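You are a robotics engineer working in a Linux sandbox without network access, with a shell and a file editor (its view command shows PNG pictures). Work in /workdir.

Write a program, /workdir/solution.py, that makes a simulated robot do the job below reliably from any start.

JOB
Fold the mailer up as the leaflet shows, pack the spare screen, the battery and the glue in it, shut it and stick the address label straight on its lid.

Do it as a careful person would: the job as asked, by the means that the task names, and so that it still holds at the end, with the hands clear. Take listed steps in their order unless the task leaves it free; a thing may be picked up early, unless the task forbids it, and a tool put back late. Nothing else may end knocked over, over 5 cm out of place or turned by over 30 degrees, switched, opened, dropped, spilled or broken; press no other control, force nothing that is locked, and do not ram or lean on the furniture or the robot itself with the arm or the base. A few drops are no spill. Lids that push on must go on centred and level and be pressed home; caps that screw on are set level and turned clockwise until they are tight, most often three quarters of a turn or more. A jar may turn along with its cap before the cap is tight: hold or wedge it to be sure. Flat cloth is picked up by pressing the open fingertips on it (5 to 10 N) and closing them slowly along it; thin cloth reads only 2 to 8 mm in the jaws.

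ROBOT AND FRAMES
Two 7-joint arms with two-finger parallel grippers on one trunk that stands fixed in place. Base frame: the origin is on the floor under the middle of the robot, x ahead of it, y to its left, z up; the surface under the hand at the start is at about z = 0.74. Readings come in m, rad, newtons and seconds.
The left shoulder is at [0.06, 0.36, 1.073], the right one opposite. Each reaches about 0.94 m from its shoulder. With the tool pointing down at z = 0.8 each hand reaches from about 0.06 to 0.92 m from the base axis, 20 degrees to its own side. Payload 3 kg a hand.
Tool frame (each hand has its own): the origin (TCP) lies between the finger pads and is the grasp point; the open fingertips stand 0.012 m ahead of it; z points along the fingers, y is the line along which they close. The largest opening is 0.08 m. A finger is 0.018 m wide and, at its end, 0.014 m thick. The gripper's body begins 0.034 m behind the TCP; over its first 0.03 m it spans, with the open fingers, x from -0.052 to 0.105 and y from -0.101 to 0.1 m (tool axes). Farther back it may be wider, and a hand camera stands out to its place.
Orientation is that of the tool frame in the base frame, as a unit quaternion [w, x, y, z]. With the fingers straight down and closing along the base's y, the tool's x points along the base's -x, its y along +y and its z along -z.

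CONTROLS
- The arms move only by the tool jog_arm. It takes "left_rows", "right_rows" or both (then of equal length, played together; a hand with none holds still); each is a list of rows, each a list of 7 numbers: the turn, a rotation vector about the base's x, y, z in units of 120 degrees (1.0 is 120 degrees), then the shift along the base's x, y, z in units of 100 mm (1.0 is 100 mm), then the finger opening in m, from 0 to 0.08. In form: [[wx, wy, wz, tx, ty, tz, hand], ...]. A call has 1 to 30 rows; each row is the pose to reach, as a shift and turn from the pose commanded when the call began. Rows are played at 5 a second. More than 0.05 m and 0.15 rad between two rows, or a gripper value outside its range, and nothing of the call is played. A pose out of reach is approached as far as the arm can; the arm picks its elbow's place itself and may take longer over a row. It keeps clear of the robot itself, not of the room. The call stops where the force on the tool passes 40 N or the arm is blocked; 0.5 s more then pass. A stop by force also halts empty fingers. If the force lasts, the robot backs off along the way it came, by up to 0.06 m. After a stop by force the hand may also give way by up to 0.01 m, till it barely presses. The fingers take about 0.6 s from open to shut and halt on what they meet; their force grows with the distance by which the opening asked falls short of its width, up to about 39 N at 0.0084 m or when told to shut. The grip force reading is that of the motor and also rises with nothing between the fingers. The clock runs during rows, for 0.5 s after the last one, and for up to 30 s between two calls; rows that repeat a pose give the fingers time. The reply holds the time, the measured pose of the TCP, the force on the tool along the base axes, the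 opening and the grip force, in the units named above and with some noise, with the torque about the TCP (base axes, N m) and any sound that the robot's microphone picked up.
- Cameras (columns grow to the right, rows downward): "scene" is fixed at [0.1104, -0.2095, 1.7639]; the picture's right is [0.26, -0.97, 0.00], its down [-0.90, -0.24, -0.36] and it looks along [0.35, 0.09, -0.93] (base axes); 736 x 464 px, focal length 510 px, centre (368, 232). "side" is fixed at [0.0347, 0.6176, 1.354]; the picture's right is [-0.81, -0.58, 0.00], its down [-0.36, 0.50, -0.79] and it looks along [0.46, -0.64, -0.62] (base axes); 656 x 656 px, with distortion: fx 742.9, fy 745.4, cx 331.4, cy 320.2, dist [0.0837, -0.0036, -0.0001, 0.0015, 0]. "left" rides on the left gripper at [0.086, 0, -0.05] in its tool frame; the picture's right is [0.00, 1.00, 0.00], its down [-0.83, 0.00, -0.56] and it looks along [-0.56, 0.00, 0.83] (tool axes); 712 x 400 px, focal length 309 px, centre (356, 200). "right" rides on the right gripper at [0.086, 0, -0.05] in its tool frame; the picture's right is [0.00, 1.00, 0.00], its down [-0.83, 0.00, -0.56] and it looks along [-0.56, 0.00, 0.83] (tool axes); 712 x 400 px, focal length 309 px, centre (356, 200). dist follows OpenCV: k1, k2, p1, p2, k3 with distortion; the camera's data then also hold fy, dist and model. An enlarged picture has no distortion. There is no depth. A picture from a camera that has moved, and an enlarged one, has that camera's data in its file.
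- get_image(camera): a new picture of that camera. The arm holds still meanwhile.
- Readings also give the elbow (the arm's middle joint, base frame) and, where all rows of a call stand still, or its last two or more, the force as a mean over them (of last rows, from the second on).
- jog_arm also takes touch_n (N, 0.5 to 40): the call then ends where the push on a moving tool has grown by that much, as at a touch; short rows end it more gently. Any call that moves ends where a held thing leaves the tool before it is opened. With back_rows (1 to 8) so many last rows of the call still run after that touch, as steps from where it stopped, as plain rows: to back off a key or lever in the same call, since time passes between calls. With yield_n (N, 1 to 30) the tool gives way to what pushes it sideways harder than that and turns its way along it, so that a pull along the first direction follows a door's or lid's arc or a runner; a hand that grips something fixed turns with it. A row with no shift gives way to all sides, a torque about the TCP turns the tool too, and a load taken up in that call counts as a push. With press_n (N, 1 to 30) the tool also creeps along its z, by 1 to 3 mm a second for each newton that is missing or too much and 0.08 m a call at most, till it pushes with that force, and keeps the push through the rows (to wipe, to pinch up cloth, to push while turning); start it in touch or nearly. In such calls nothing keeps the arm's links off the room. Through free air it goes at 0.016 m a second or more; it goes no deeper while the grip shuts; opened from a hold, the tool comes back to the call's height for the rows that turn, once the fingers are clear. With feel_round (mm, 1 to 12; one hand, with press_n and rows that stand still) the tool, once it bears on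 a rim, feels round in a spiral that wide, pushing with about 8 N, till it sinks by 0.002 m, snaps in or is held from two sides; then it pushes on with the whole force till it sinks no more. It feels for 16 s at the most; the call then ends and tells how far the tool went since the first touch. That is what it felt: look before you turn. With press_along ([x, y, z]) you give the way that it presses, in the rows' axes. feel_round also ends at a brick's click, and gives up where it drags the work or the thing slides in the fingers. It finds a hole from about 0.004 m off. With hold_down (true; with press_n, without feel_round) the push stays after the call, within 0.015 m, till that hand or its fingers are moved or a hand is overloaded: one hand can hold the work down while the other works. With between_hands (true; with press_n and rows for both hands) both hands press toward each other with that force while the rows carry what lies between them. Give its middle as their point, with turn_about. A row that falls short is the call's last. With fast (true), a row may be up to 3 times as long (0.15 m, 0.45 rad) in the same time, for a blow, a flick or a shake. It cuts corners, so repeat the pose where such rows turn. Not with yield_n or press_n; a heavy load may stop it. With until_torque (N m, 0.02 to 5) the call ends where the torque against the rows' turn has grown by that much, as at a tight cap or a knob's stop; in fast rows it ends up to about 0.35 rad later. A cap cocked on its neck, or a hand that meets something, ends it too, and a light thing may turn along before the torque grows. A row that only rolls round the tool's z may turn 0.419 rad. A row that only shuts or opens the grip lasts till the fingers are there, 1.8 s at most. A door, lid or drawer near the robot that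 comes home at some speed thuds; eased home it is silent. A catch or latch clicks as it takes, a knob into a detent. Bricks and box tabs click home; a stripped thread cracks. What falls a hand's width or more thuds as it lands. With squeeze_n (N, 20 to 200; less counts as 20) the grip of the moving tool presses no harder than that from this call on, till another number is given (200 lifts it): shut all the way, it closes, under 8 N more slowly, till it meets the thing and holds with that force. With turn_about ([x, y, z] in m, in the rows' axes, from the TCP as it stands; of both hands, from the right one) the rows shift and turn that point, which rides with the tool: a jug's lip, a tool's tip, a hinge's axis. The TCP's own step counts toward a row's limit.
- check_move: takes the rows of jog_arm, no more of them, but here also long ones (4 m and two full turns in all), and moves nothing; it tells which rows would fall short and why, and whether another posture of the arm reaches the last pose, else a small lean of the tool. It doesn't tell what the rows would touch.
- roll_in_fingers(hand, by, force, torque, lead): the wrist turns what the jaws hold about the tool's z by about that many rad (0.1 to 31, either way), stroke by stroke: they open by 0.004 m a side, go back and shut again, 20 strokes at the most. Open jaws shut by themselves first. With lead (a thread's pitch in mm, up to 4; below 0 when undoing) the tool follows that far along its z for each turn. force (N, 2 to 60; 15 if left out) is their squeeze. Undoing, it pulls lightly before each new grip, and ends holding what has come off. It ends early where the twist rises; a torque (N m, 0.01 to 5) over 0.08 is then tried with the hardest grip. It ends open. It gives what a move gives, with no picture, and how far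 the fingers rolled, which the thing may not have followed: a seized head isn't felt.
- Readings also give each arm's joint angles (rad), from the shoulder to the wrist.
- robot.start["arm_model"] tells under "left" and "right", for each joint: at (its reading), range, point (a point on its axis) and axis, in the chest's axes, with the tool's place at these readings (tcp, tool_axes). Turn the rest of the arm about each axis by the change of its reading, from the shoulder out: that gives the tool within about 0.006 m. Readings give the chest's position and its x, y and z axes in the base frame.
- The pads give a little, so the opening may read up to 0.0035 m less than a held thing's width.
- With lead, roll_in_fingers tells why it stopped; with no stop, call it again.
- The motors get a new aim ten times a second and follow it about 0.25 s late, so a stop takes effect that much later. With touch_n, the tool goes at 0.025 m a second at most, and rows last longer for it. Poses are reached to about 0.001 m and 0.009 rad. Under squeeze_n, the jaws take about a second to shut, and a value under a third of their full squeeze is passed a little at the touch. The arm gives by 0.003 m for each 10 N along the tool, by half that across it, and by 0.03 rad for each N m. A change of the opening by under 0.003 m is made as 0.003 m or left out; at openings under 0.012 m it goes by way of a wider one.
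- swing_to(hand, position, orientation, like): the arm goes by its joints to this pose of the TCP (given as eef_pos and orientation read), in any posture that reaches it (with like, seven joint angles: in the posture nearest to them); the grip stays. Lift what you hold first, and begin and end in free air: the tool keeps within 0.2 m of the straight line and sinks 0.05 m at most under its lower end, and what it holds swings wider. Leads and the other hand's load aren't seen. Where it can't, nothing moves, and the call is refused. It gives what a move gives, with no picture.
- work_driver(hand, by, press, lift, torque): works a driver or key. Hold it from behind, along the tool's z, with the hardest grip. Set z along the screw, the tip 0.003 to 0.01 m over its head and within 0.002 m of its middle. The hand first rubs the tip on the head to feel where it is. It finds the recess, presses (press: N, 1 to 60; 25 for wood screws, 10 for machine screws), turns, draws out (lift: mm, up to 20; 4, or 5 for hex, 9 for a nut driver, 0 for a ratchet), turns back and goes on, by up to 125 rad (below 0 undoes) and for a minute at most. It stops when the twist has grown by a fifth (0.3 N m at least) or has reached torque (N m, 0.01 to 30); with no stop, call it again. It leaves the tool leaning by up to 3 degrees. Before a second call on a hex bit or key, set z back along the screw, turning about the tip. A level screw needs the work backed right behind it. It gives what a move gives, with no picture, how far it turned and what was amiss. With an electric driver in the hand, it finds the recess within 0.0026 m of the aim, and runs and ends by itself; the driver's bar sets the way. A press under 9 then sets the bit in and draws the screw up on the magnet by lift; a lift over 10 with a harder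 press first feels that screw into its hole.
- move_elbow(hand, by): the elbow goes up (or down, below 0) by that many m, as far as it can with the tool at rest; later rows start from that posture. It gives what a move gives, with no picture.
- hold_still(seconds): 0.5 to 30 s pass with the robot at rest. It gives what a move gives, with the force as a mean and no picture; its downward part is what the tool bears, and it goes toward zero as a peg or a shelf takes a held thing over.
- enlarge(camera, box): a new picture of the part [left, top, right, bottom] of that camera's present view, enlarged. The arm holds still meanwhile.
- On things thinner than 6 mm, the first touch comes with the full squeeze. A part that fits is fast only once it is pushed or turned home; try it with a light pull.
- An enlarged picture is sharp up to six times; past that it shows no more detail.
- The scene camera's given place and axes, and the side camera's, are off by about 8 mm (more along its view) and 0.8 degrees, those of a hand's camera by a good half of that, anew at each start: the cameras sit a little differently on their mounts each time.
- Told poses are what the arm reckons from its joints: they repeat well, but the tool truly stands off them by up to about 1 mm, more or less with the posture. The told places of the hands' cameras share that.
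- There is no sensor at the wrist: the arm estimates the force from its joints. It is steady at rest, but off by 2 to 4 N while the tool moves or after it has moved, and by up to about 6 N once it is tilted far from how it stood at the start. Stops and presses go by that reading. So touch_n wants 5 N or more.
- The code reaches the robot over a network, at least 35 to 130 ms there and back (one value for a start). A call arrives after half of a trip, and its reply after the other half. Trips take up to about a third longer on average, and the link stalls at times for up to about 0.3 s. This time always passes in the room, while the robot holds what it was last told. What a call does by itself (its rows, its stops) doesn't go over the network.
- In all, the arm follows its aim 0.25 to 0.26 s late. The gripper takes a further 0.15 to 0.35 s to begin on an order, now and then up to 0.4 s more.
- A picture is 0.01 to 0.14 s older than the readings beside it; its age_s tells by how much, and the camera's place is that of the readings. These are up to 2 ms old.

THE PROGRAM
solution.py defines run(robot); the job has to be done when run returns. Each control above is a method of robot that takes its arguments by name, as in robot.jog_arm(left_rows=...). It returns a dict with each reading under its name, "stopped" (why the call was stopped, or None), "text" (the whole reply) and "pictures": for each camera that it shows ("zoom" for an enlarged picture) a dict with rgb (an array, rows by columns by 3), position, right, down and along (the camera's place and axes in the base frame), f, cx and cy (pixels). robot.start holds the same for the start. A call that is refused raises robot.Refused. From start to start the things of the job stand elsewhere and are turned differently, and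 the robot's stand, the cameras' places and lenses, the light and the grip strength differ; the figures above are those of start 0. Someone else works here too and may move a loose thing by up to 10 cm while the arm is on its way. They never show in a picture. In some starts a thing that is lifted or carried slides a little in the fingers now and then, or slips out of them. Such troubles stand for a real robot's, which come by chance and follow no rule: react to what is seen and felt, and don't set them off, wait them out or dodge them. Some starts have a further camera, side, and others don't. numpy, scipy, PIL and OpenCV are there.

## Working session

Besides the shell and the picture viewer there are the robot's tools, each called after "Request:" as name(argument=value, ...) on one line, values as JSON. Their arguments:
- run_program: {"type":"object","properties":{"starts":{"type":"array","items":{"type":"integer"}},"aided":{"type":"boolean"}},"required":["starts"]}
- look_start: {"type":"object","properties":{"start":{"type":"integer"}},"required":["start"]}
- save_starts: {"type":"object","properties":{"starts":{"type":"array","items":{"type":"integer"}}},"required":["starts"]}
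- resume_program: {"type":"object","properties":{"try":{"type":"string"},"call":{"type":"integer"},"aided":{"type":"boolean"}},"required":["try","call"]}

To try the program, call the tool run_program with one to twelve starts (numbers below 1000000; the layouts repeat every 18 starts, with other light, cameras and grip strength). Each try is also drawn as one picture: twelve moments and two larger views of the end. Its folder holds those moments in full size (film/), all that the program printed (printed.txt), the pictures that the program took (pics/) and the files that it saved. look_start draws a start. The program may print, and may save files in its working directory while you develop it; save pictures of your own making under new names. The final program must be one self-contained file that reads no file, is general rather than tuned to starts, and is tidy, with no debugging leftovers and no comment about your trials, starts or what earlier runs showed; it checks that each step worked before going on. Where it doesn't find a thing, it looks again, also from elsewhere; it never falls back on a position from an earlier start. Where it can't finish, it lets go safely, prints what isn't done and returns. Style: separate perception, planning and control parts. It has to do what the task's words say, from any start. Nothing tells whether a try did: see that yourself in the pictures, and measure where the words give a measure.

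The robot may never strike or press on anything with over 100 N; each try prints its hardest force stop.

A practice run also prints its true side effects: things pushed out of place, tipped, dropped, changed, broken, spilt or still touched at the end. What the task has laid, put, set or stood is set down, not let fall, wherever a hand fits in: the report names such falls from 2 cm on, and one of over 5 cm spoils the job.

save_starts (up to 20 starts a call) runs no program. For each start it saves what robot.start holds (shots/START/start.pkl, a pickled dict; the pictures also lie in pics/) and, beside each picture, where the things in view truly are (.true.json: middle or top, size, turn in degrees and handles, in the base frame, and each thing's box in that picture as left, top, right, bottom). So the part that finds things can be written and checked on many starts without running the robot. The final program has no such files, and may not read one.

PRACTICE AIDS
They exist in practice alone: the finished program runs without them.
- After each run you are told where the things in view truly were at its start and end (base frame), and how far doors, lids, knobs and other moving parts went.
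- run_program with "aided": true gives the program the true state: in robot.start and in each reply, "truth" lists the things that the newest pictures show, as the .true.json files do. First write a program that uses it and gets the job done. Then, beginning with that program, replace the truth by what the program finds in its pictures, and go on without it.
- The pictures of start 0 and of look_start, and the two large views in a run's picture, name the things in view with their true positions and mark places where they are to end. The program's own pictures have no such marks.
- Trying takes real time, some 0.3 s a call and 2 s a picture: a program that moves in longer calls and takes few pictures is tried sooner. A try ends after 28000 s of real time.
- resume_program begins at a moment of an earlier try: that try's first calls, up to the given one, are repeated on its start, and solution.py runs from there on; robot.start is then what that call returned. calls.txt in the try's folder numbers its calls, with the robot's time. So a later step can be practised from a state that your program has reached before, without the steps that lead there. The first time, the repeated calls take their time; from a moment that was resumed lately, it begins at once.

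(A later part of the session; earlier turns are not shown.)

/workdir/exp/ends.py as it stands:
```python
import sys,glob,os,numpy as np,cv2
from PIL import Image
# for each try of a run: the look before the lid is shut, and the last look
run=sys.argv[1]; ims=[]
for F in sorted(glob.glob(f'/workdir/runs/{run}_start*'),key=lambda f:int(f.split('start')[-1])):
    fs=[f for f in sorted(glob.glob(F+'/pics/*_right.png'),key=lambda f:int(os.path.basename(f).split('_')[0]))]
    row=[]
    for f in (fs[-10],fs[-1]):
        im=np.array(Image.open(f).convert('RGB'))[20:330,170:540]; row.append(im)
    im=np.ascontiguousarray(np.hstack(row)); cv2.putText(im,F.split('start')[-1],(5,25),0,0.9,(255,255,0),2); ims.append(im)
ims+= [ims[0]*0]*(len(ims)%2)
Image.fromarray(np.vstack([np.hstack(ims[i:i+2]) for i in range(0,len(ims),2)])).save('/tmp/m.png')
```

Request:
run_program(starts=[212,213,214,215,216,217])

```text
start 212: the program ran to its end; ended at 1325 s after 622 calls; force stops 0; side effects: none; picture: runs/256_start212/film.png
truly, at the start (base frame, m): mailer middle [0.449, 0.106, 0.741], turned -86.0 degrees; spare screen middle [0.583, 0.398, 0.748], turned -55.0 degrees; mailer inside top [0.453, 0.106, 0.743], turned -86.0 degrees; battery middle [0.48, 0.523, 0.748], turned -6.0 degrees; glue middle [0.7, 0.265, 0.749], turned -145.0 degrees; address label middle [0.588, -0.326, 0.815], turned -82.0 degrees; mailer right front ear middle [0.377, -0.006, 0.741], turned to -0.0 degrees (shut 90.0, open 0.0); mailer right outer wall middle [0.457, -0.015, 0.741], turned to -0.0 degrees (shut 90.0, open 0.0); mailer right wall top middle [0.46, -0.051, 0.741], turned to -0.0 degrees (shut 90.0, open 0.0); mailer right inner wall middle [0.463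, -0.086, 0.741], turned to -0.0 degrees (shut 90.0, open 0.0); mailer left inner wall middle [0.435, 0.297, 0.741], turned to -0.0 degrees (shut 90.0, open 0.0); mailer right back ear middle [0.536, 0.005, 0.741], turned to 0.0 degrees (shut 90.0, open 0.0); mailer front wall middle [0.368, 0.1, 0.741], turned to -0.0 degrees (shut 90.0, open 0.0); mailer left wall top middle [0.437, 0.262, 0.741], turned to -0.0 degrees (shut 90.0, open 0.0); mailer back wall middle [0.53, 0.112, 0.741], turned to -0.0 degrees (shut 90.0, open 0.0); mailer left outer wall middle [0.44, 0.226, 0.741], turned to -0.0 degrees (shut 90.0, open 0.0)
truly, at the end (base frame, m): mailer middle [0.48, 0.036, 0.741], turned -90.0 degrees; spare screen middle [0.481, 0.04, 0.751], turned -90.0 degrees; mailer inside top [0.484, 0.036, 0.743], turned -90.0 degrees; battery middle [0.483, 0.038, 0.767], turned -90.0 degrees; glue middle [0.483, 0.036, 0.784], turned -90.0 degrees; address label middle [0.48, 0.016, 0.806], turned -90.0 degrees; mailer left wall top middle [0.481, 0.121, 0.807], turned to 89.9 degrees (shut 90.0, open 0.0); mailer left lid wing middle [0.483, 0.112, 0.781], turned to 91.1 degrees (shut 90.0, open 0.0); mailer left outer wall middle [0.481, 0.124, 0.774], turned to 89.6 degrees (shut 90.0, open 0.0); mailer left front ear middle [0.453, 0.121, 0.773], turned to 89.4 degrees (shut 90.0, open 0.0); mailer left inner wall middle [0.481, 0.117, 0.775], turned to 89.4 degrees (shut 90.0, open 0.0); mailer left back ear middle [0.508, 0.121, 0.772], turned to 89.4 degrees (shut 90.0, open 0.0); mailer right wall top middle [0.48, -0.05, 0.807], turned to 90.2 degrees (shut 90.0, open 0.0); label feeder middle [0.628, -0.321, 0.777], turned -82.0 degrees; mailer lid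 middle [0.481, 0.036, 0.804], turned to 91.5 degrees (shut 90.0, open 0.0); mailer right outer wall middle [0.48, -0.053, 0.774], turned to 89.6 degrees (shut 90.0, open 0.0)
truly, parts that move: mailer right front ear turns from 90 (shut) to 0 (open) degrees: -0 at the start, -43.3 to 153.2 on the way, 89.4 at the end; mailer right outer wall turns from 90 (shut) to 0 (open) degrees: -0 at the start, -0.1 to 90.5 on the way, 89.6 at the end; mailer right wall top turns from 90 (shut) to 0 (open) degrees: -0 at the start, -1.2 to 92.5 on the way, 90.2 at the end; mailer right inner wall turns from 90 (shut) to 0 (open) degrees: -0 at the start, -0 to 134.7 on the way, 89.2 at the end; mailer left inner wall turns from 90 (shut) to 0 (open) degrees: -0 at the start, -0 to 140.9 on the way, 89.4 at the end; mailer right back ear turns from 90 (shut) to 0 (open) degrees: 0 at the start, -35 to 145 on the way, 89.4 at the end; mailer front wall turns from 90 (shut) to 0 (open) degrees: -0 at the start, -0 to 150.1 on the way, 89.2 at the end; mailer left wall top turns from 90 (shut) to 0 (open) degrees: -0 at the start, -0.5 to 92.9 on the way, 89.9 at the end
The mailer is folded, packed, shut and labelled.

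start 213: the program ran to its end; ended at 1382 s after 646 calls; force stops 0; side effects: none; picture: runs/256_start213/film.png
truly, at the start (base frame, m): mailer middle [0.611, 0.008, 0.741], turned 71.0 degrees; spare screen middle [0.547, 0.543, 0.748], turned -43.0 degrees; mailer inside top [0.607, 0.01, 0.743], turned 71.0 degrees; battery middle [0.781, 0.216, 0.748], turned -11.0 degrees; glue middle [0.699, 0.396, 0.749], turned -160.0 degrees; address label middle [0.588, -0.315, 0.815], turned -112.0 degrees; mailer left back ear middle [0.5, -0.065, 0.741], turned to 0.0 degrees (shut 90.0, open 0.0); mailer left outer wall middle [0.571, -0.106, 0.741], turned to -0.0 degrees (shut 90.0, open 0.0); mailer left wall top middle [0.559, -0.14, 0.741], turned to -0.0 degrees (shut 90.0, open 0.0); mailer left inner wall middle [0.547, -0.172, 0.741], turned to -0.0 degrees (shut 90.0, open 0.0); mailer left lid wing middle [0.426, -0.033, 0.741], turned to 0.0 degrees (shut 90.0, open 0.0); mailer left front ear middle [0.651, -0.118, 0.741], turned to -0.0 degrees (shut 90.0, open 0.0); mailer back wall middle [0.534, 0.036, 0.741], turned to -0.0 degrees (shut 90.0, open 0.0); mailer lid middle [0.459, 0.062, 0.741], turned to -0.0 degrees (shut 90.0, open 0.0); mailer front wall middle [0.687, -0.019, 0.741], turned to 0.0 degrees (shut 90.0, open 0.0); mailer right lid wing middle [0.493, 0.157, 0.741], turned to 0.0 degrees (shut 90.0, open 0.0)
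truly, at the end (base frame, m): mailer middle [0.508, 0.059, 0.741], turned -91.0 degrees; spare screen middle [0.509, 0.061, 0.751], turned -91.0 degrees; mailer inside top [0.512, 0.059, 0.743], turned -91.0 degrees; battery middle [0.511, 0.059, 0.767], turned -92.0 degrees; glue middle [0.511, 0.057, 0.784], turned -91.0 degrees; address label middle [0.51, 0.039, 0.806], turned -91.0 degrees; mailer left wall top middle [0.51, 0.144, 0.807], turned to 89.5 degrees (shut 90.0, open 0.0); mailer left front ear middle [0.482, 0.144, 0.773], turned to 89.4 degrees (shut 90.0, open 0.0); mailer left lid wing middle [0.512, 0.135, 0.781], turned to 91.1 degrees (shut 90.0, open 0.0); mailer left outer wall middle [0.51, 0.147, 0.774], turned to 89.6 degrees (shut 90.0, open 0.0); mailer left inner wall middle [0.51, 0.14, 0.775], turned to 89.9 degrees (shut 90.0, open 0.0); mailer left back ear middle [0.537, 0.143, 0.772], turned to 89.4 degrees (shut 90.0, open 0.0); mailer lid middle [0.508, 0.059, 0.804], turned to 91.5 degrees (shut 90.0, open 0.0); label feeder middle [0.625, -0.33, 0.777], turned -112.0 degrees; mailer right wall top middle [0.506, -0.026, 0.807], turned to 89.5 degrees (shut 90.0, open 0.0); mailer front wall middle [0.459, 0.06, 0.774], turned to 89.2 degrees (shut 90.0, open 0.0)
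truly, parts that move: mailer left back ear turns from 90 (shut) to 0 (open) degrees: 0 at the start, -38.3 to 151.1 on the way, 89.4 at the end; mailer left outer wall turns from 90 (shut) to 0 (open) degrees: -0 at the start, -0.3 to 90.5 on the way, 89.6 at the end; mailer left wall top turns from 90 (shut) to 0 (open) degrees: -0 at the start, -0.5 to 92.5 on the way, 89.5 at the end; mailer left inner wall turns from 90 (shut) to 0 (open) degrees: -0 at the start, -0 to 140.7 on the way, 89.9 at the end; mailer left lid wing turns from 90 (shut) to 0 (open) degrees: 0 at the start, 0 to 155.5 on the way, 91.1 at the end; mailer left front ear turns from 90 (shut) to 0 (open) degrees: -0 at the start, -52.8 to 151.4 on the way, 89.4 at the end; mailer back wall turns from 90 (shut) to 0 (open) degrees: -0 at the start, -0.1 to 150.7 on the way, 91.2 at the end; mailer lid turns from 90 (shut) to 0 (open) degrees: -0 at the start, -104.1 to 91.5 on the way, 91.5 at the end
The mailer is folded, packed, shut and labelled.

start 214: the program ran to its end; ended at 1467 s after 676 calls; force stops 0; side effects: none; picture: runs/256_start214/film.png
truly, at the start (base frame, m): mailer middle [0.447, -0.078, 0.741], turned -98.0 degrees; spare screen middle [0.583, 0.297, 0.748], turned 4.0 degrees; mailer inside top [0.451, -0.078, 0.743], turned -98.0 degrees; battery middle [0.446, 0.33, 0.748], turned 143.0 degrees; glue middle [0.721, 0.075, 0.749], turned 79.0 degrees; address label middle [0.511, -0.395, 0.815], turned -121.0 degrees; mailer left inner wall middle [0.475, 0.112, 0.741], turned to -0.0 degrees (shut 90.0, open 0.0); mailer left wall top middle [0.47, 0.078, 0.741], turned to -0.0 degrees (shut 90.0, open 0.0); mailer right lid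 wing middle [0.592, -0.201, 0.741], turned to 0.0 degrees (shut 90.0, open 0.0); mailer left outer wall middle [0.465, 0.042, 0.741], turned to -0.0 degrees (shut 90.0, open 0.0); mailer right back ear middle [0.511, -0.194, 0.741], turned to 0.0 degrees (shut 90.0, open 0.0); mailer left back ear middle [0.542, 0.016, 0.741], turned to 0.0 degrees (shut 90.0, open 0.0); label feeder middle [0.545, -0.416, 0.777], turned -121.0 degrees; mailer left front ear middle [0.384, 0.039, 0.741], turned to -0.0 degrees (shut 90.0, open 0.0); mailer lid middle [0.607, -0.101, 0.741], turned to -0.0 degrees (shut 90.0, open 0.0); mailer right wall top middle [0.424, -0.233, 0.741], turned to -0.0 degrees (shut 90.0, open 0.0)
truly, at the end (base frame, m): mailer middle [0.487, 0.022, 0.741], turned -89.0 degrees; spare screen middle [0.487, 0.026, 0.751], turned -90.0 degrees; mailer inside top [0.491, 0.022, 0.743], turned -89.0 degrees; battery middle [0.489, 0.023, 0.767], turned 90.0 degrees; glue middle [0.49, 0.02, 0.784], turned 90.0 degrees; address label middle [0.49, 0.0, 0.806], turned -90.0 degrees; mailer left wall top middle [0.486, 0.107, 0.807], turned to 89.5 degrees (shut 90.0, open 0.0); mailer right wall top middle [0.488, -0.063, 0.806], turned to 90.8 degrees (shut 90.0, open 0.0); mailer left outer wall middle [0.486, 0.111, 0.774], turned to 89.6 degrees (shut 90.0, open 0.0); mailer left lid wing middle [0.488, 0.098, 0.781], turned to 93.2 degrees (shut 90.0, open 0.0); mailer left front ear middle [0.458, 0.107, 0.773], turned to 89.4 degrees (shut 90.0, open 0.0); mailer left inner wall middle [0.486, 0.103, 0.775], turned to 89.8 degrees (shut 90.0, open 0.0); label feeder middle [0.545, -0.416, 0.777], turned -121.0 degrees; mailer left back ear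 middle [0.513, 0.107, 0.772], turned to 89.4 degrees (shut 90.0, open 0.0); mailer right outer wall middle [0.488, -0.066, 0.774], turned to 89.6 degrees (shut 90.0, open 0.0); mailer right front ear middle [0.46, -0.063, 0.773], turned to 89.4 degrees (shut 90.0, open 0.0)
truly, parts that move: mailer left inner wall turns from 90 (shut) to 0 (open) degrees: -0 at the start, -0 to 140.9 on the way, 89.8 at the end; mailer left wall top turns from 90 (shut) to 0 (open) degrees: -0 at the start, -0.5 to 92.8 on the way, 89.5 at the end; mailer right lid wing turns from 90 (shut) to 0 (open) degrees: 0 at the start, 0 to 156.8 on the way, 92.7 at the end; mailer left outer wall turns from 90 (shut) to 0 (open) degrees: -0 at the start, -0.1 to 90.5 on the way, 89.6 at the end; mailer right back ear turns from 90 (shut) to 0 (open) degrees: 0 at the start, -39.7 to 145.7 on the way, 89.4 at the end; mailer left back ear turns from 90 (shut) to 0 (open) degrees: 0 at the start, -39.7 to 149.1 on the way, 89.4 at the end; mailer left front ear turns from 90 (shut) to 0 (open) degrees: -0 at the start, -58 to 151.9 on the way, 89.4 at the end; mailer lid turns from 90 (shut) to 0 (open) degrees: -0 at the start, -104.6 to 91.5 on the way, 91.5 at the end
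Drawing back, as a move was cut short: stopped in row 4 (left hand): the held thing left the tool
The mailer is folded, packed, shut and labelled.

start 215: the program ran to its end; ended at 1525 s after 691 calls; force stops 0; side effects: none; picture: runs/256_start215/film.png
truly, at the start (base frame, m): mailer middle [0.612, -0.018, 0.741], turned 143.0 degrees; spare screen middle [0.541, 0.242, 0.748], turned -32.0 degrees; mailer inside top [0.61, -0.022, 0.743], turned 143.0 degrees; battery middle [0.493, 0.343, 0.748], turned -179.0 degrees; glue middle [0.694, 0.16, 0.749], turned 12.0 degrees; address label middle [0.722, -0.404, 0.815], turned -76.0 degrees; mailer right front ear middle [0.576, 0.11, 0.741], turned to -0.0 degrees (shut 90.0, open 0.0); mailer lid middle [0.515, -0.147, 0.741], turned to -0.0 degrees (shut 90.0, open 0.0); mailer tuck flap middle [0.469, -0.208, 0.741], turned to -0.0 degrees (shut 90.0, open 0.0); mailer right wall top middle [0.487, 0.076, 0.741], turned to -0.0 degrees (shut 90.0, open 0.0); mailer right inner wall middle [0.46, 0.097, 0.741], turned to -0.0 degrees (shut 90.0, open 0.0); mailer back wall middle [0.563, -0.083, 0.741], turned to -0.0 degrees (shut 90.0, open 0.0); mailer right lid wing middle [0.435, -0.086, 0.741], turned to 0.0 degrees (shut 90.0, open 0.0); mailer right outer wall middle [0.516, 0.055, 0.741], turned to -0.0 degrees (shut 90.0, open 0.0); mailer left lid wing middle [0.596, -0.207, 0.741], turned to 0.0 degrees (shut 90.0, open 0.0); mailer front wall middle [0.661, 0.046, 0.741], turned to 0.0 degrees (shut 90.0, open 0.0)
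truly, at the end (base frame, m): mailer middle [0.473, 0.017, 0.741], turned -90.0 degrees; spare screen middle [0.475, 0.02, 0.751], turned -89.0 degrees; mailer inside top [0.477, 0.017, 0.743], turned -90.0 degrees; battery middle [0.476, 0.018, 0.767], turned 91.0 degrees; glue middle [0.477, 0.016, 0.784], turned -89.0 degrees; address label middle [0.474, -0.004, 0.806], turned -90.0 degrees; mailer left wall top middle [0.474, 0.102, 0.807], turned to 89.6 degrees (shut 90.0, open 0.0); mailer right wall top middle [0.472, -0.068, 0.806], turned to 90.5 degrees (shut 90.0, open 0.0); mailer left outer wall middle [0.474, 0.106, 0.774], turned to 89.6 degrees (shut 90.0, open 0.0); mailer left lid wing middle [0.476, 0.092, 0.781], turned to 94.5 degrees (shut 90.0, open 0.0); mailer left front ear middle [0.446, 0.103, 0.773], turned to 89.4 degrees (shut 90.0, open 0.0); mailer left inner wall middle [0.474, 0.099, 0.775], turned to 89.8 degrees (shut 90.0, open 0.0); mailer left back ear middle [0.501, 0.102, 0.772], turned to 89.4 degrees (shut 90.0, open 0.0); mailer right outer wall middle [0.472, -0.071, 0.774], turned to 89.6 degrees (shut 90.0, open 0.0); mailer right lid wing middle [0.475, -0.059, 0.781], turned to 91.9 degrees (shut 90.0, open 0.0); mailer right front ear middle [0.445, -0.068, 0.773], turned to 89.4 degrees (shut 90.0, open 0.0)
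truly, parts that move: mailer right front ear turns from 90 (shut) to 0 (open) degrees: -0 at the start, -48.8 to 155.2 on the way, 89.4 at the end; mailer lid turns from 90 (shut) to 0 (open) degrees: -0 at the start, -102.7 to 91.5 on the way, 91.5 at the end; mailer tuck flap turns from 90 (shut) to 0 (open) degrees: -0 at the start, -0.1 to 109.7 on the way, 88.1 at the end; mailer right wall top turns from 90 (shut) to 0 (open) degrees: -0 at the start, -1.1 to 94.1 on the way, 90.5 at the end; mailer right inner wall turns from 90 (shut) to 0 (open) degrees: -0 at the start, -0 to 139.8 on the way, 88.9 at the end; mailer back wall turns from 90 (shut) to 0 (open) degrees: -0 at the start, -0 to 148.5 on the way, 91.1 at the end; mailer right lid wing turns from 90 (shut) to 0 (open) degrees: 0 at the start, 0 to 155.6 on the way, 91.9 at the end; mailer right outer wall turns from 90 (shut) to 0 (open) degrees: -0 at the start, -0.1 to 90.5 on the way, 89.6 at the end
The mailer is folded, packed, shut and labelled.

start 216: the program ran to its end; ended at 1304 s after 624 calls; force stops 0; side effects: none; picture: runs/256_start216/film.png
truly, at the start (base frame, m): mailer middle [0.383, -0.259, 0.741], turned -79.0 degrees; spare screen middle [0.617, 0.084, 0.748], turned 152.0 degrees; mailer inside top [0.387, -0.258, 0.743], turned -79.0 degrees; battery middle [0.368, 0.312, 0.748], turned -76.0 degrees; glue middle [0.512, 0.228, 0.749], turned -170.0 degrees; address label middle [0.559, -0.475, 0.815], turned -72.0 degrees; label feeder middle [0.598, -0.463, 0.777], turned -72.0 degrees; mailer right back ear middle [0.482, -0.348, 0.741], turned to 0.0 degrees (shut 90.0, open 0.0); mailer right lid wing middle [0.56, -0.327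, 0.741], turned to 0.0 degrees (shut 90.0, open 0.0); mailer right inner wall middle [0.419, -0.447, 0.741], turned to -0.0 degrees (shut 90.0, open 0.0); mailer right wall top middle [0.413, -0.413, 0.741], turned to -0.0 degrees (shut 90.0, open 0.0); mailer right outer wall middle [0.406, -0.378, 0.741], turned to -0.0 degrees (shut 90.0, open 0.0); mailer left inner wall middle [0.347, -0.07, 0.741], turned to -0.0 degrees (shut 90.0, open 0.0); mailer left lid wing middle [0.522, -0.13, 0.741], turned to 0.0 degrees (shut 90.0, open 0.0); mailer back wall middle [0.463, -0.243, 0.741], turned to -0.0 degrees (shut 90.0, open 0.0); mailer left back ear middle [0.441, -0.139, 0.741], turned to 0.0 degrees (shut 90.0, open 0.0)
truly, at the end (base frame, m): mailer middle [0.479, 0.021, 0.741], turned -88.0 degrees; spare screen middle [0.481, 0.027, 0.751], turned 91.0 degrees; mailer inside top [0.483, 0.022, 0.743], turned -88.0 degrees; battery middle [0.48, 0.024, 0.767], turned -89.0 degrees; glue middle [0.481, 0.021, 0.784], turned 92.0 degrees; address label middle [0.48, -0.001, 0.806], turned -88.0 degrees; mailer left wall top middle [0.476, 0.107, 0.807], turned to 89.4 degrees (shut 90.0, open 0.0); mailer right wall top middle [0.481, -0.064, 0.806], turned to 90.7 degrees (shut 90.0, open 0.0); mailer left outer wall middle [0.476, 0.11, 0.774], turned to 89.6 degrees (shut 90.0, open 0.0); mailer left lid wing middle [0.478, 0.098, 0.781], turned to 91.6 degrees (shut 90.0, open 0.0); mailer left front ear middle [0.448, 0.106, 0.773], turned to 89.4 degrees (shut 90.0, open 0.0); mailer left inner wall middle [0.476, 0.103, 0.775], turned to 90.0 degrees (shut 90.0, open 0.0); mailer left back ear middle [0.503, 0.107, 0.772], turned to 89.4 degrees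 (shut 90.0, open 0.0); mailer right outer wall middle [0.481, -0.067, 0.774], turned to 89.6 degrees (shut 90.0, open 0.0); mailer right front ear middle [0.453, -0.064, 0.773], turned to 89.4 degrees (shut 90.0, open 0.0); mailer right lid wing middle [0.483, -0.055, 0.781], turned to 92.1 degrees (shut 90.0, open 0.0)
truly, parts that move: mailer right back ear turns from 90 (shut) to 0 (open) degrees: 0 at the start, -35.6 to 143.7 on the way, 89.4 at the end; mailer right lid wing turns from 90 (shut) to 0 (open) degrees: 0 at the start, 0 to 155.8 on the way, 92.1 at the end; mailer right inner wall turns from 90 (shut) to 0 (open) degrees: -0 at the start, -0 to 140.7 on the way, 88.7 at the end; mailer right wall top turns from 90 (shut) to 0 (open) degrees: -0 at the start, -1.1 to 92.8 on the way, 90.7 at the end; mailer right outer wall turns from 90 (shut) to 0 (open) degrees: -0 at the start, -0.1 to 90.5 on the way, 89.6 at the end; mailer left inner wall turns from 90 (shut) to 0 (open) degrees: -0 at the start, -0 to 140 on the way, 90 at the end; mailer left lid wing turns from 90 (shut) to 0 (open) degrees: 0 at the start, 0 to 154.3 on the way, 91.6 at the end; mailer back wall turns from 90 (shut) to 0 (open) degrees: -0 at the start, -0.1 to 150 on the way, 91.1 at the end
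The mailer is folded, packed, shut and labelled.

start 217: the program ran to its end; ended at 1407 s after 681 calls; force stops 0; side effects: none; picture: runs/256_start217/film.png
truly, at the start (base frame, m): mailer middle [0.484, -0.069, 0.741], turned -106.0 degrees; spare screen middle [0.687, 0.115, 0.748], turned 41.0 degrees; mailer inside top [0.488, -0.07, 0.743], turned -106.0 degrees; battery middle [0.476, 0.242, 0.748], turned 47.0 degrees; glue middle [0.771, 0.228, 0.749], turned 178.0 degrees; address label middle [0.508, -0.504, 0.815], turned -70.0 degrees; mailer right back ear middle [0.531, -0.194, 0.741], turned to 0.0 degrees (shut 90.0, open 0.0); mailer right lid wing middle [0.61, -0.211, 0.741], turned to 0.0 degrees (shut 90.0, open 0.0); mailer right inner wall middle [0.43, -0.253, 0.741], turned to -0.0 degrees (shut 90.0, open 0.0); mailer right wall top middle [0.44, -0.219, 0.741], turned to -0.0 degrees (shut 90.0, open 0.0); mailer right outer wall middle [0.45, -0.185, 0.741], turned to -0.0 degrees (shut 90.0, open 0.0); mailer left inner wall middle [0.538, 0.115, 0.741], turned to -0.0 degrees (shut 90.0, open 0.0); label feeder middle [0.546, -0.49, 0.777], turned -70.0 degrees; mailer left wall top middle [0.528, 0.081, 0.741], turned to -0.0 degrees (shut 90.0, open 0.0); mailer back wall middle [0.562, -0.092, 0.741], turned to -0.0 degrees (shut 90.0, open 0.0); mailer lid middle [0.639, -0.115, 0.741], turned to -0.0 degrees (shut 90.0, open 0.0)
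truly, at the end (base frame, m): mailer middle [0.49, 0.021, 0.741], turned -90.0 degrees; spare screen middle [0.491, 0.021, 0.751], turned 91.0 degrees; mailer inside top [0.494, 0.021, 0.743], turned -90.0 degrees; battery middle [0.491, 0.019, 0.767], turned 90.0 degrees; glue middle [0.491, 0.018, 0.784], turned 91.0 degrees; address label middle [0.491, -0.001, 0.806], turned -90.0 degrees; mailer left wall top middle [0.489, 0.107, 0.807], turned to 89.5 degrees (shut 90.0, open 0.0); mailer right wall top middle [0.49, -0.064, 0.807], turned to 89.8 degrees (shut 90.0, open 0.0); mailer left outer wall middle [0.489, 0.11, 0.774], turned to 89.6 degrees (shut 90.0, open 0.0); mailer left lid wing middle [0.491, 0.098, 0.781], turned to 90.8 degrees (shut 90.0, open 0.0); mailer left front ear middle [0.461, 0.106, 0.773], turned to 89.4 degrees (shut 90.0, open 0.0); mailer left inner wall middle [0.489, 0.103, 0.775], turned to 89.9 degrees (shut 90.0, open 0.0); mailer left back ear middle [0.516, 0.107, 0.772], turned to 89.4 degrees (shut 90.0, open 0.0); mailer right outer wall middle [0.49, -0.067, 0.774], turned to 89.6 degrees (shut 90.0, open 0.0); mailer right front ear middle [0.462, -0.064, 0.773], turned to 89.4 degrees (shut 90.0, open 0.0); mailer right lid wing middle [0.492, -0.055, 0.781], turned to 91.1 degrees (shut 90.0, open 0.0)
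truly, parts that move: mailer right back ear turns from 90 (shut) to 0 (open) degrees: 0 at the start, -36.7 to 144.4 on the way, 89.4 at the end; mailer right lid wing turns from 90 (shut) to 0 (open) degrees: 0 at the start, 0 to 154 on the way, 91.1 at the end; mailer right inner wall turns from 90 (shut) to 0 (open) degrees: -0 at the start, -0 to 140.2 on the way, 89.6 at the end; mailer right wall top turns from 90 (shut) to 0 (open) degrees: -0 at the start, -1.2 to 92.2 on the way, 89.8 at the end; mailer right outer wall turns from 90 (shut) to 0 (open) degrees: -0 at the start, -0.1 to 90.4 on the way, 89.6 at the end; mailer left inner wall turns from 90 (shut) to 0 (open) degrees: -0 at the start, -0 to 140 on the way, 89.9 at the end; mailer left wall top turns from 90 (shut) to 0 (open) degrees: -0 at the start, -0.5 to 92.5 on the way, 89.5 at the end; mailer back wall turns from 90 (shut) to 0 (open) degrees: -0 at the start, -0 to 150.3 on the way, 91.2 at the end
The mailer is folded, packed, shut and labelled.
```

```bash
cd /workdir && python3 exp/ends.py 256; ls runs/256_start214; cat runs/256_start214/printed.txt; grep -n -i -E "left the tool|thud" runs/256_start21*/calls.txt | cut -c1-260 | head -20; cmp solution.py /tmp/solution_255.py && echo same
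```

```text
calls.txt
film
film.png
pics
printed.txt
solution.py
Drawing back, as a move was cut short: stopped in row 4 (left hand): the held thing left the tool
The mailer is folded, packed, shut and labelled.
same
```

View /tmp/m.png

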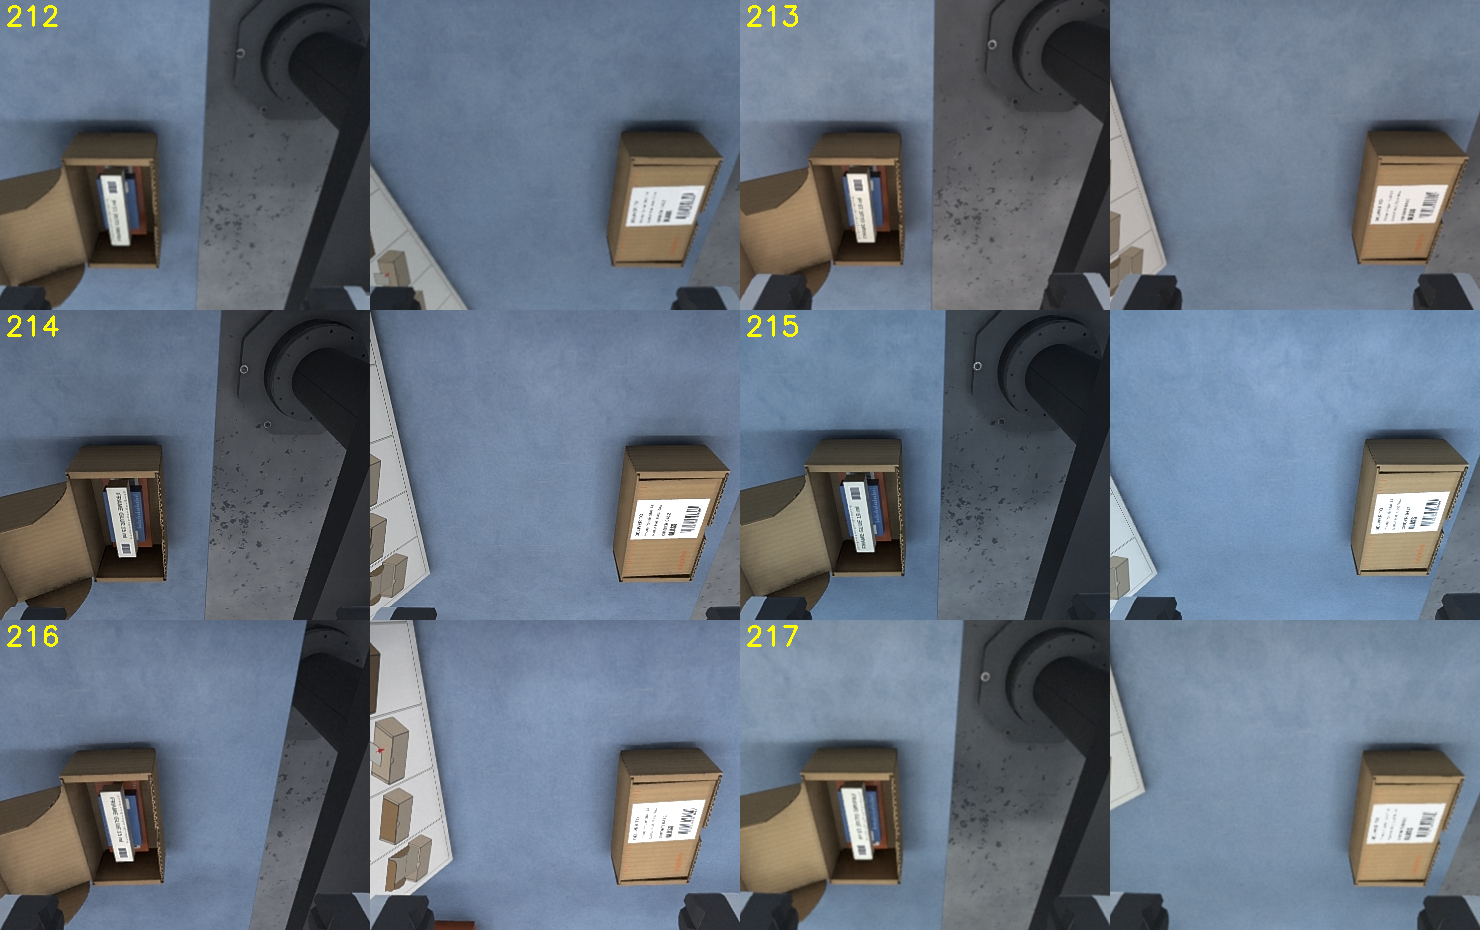

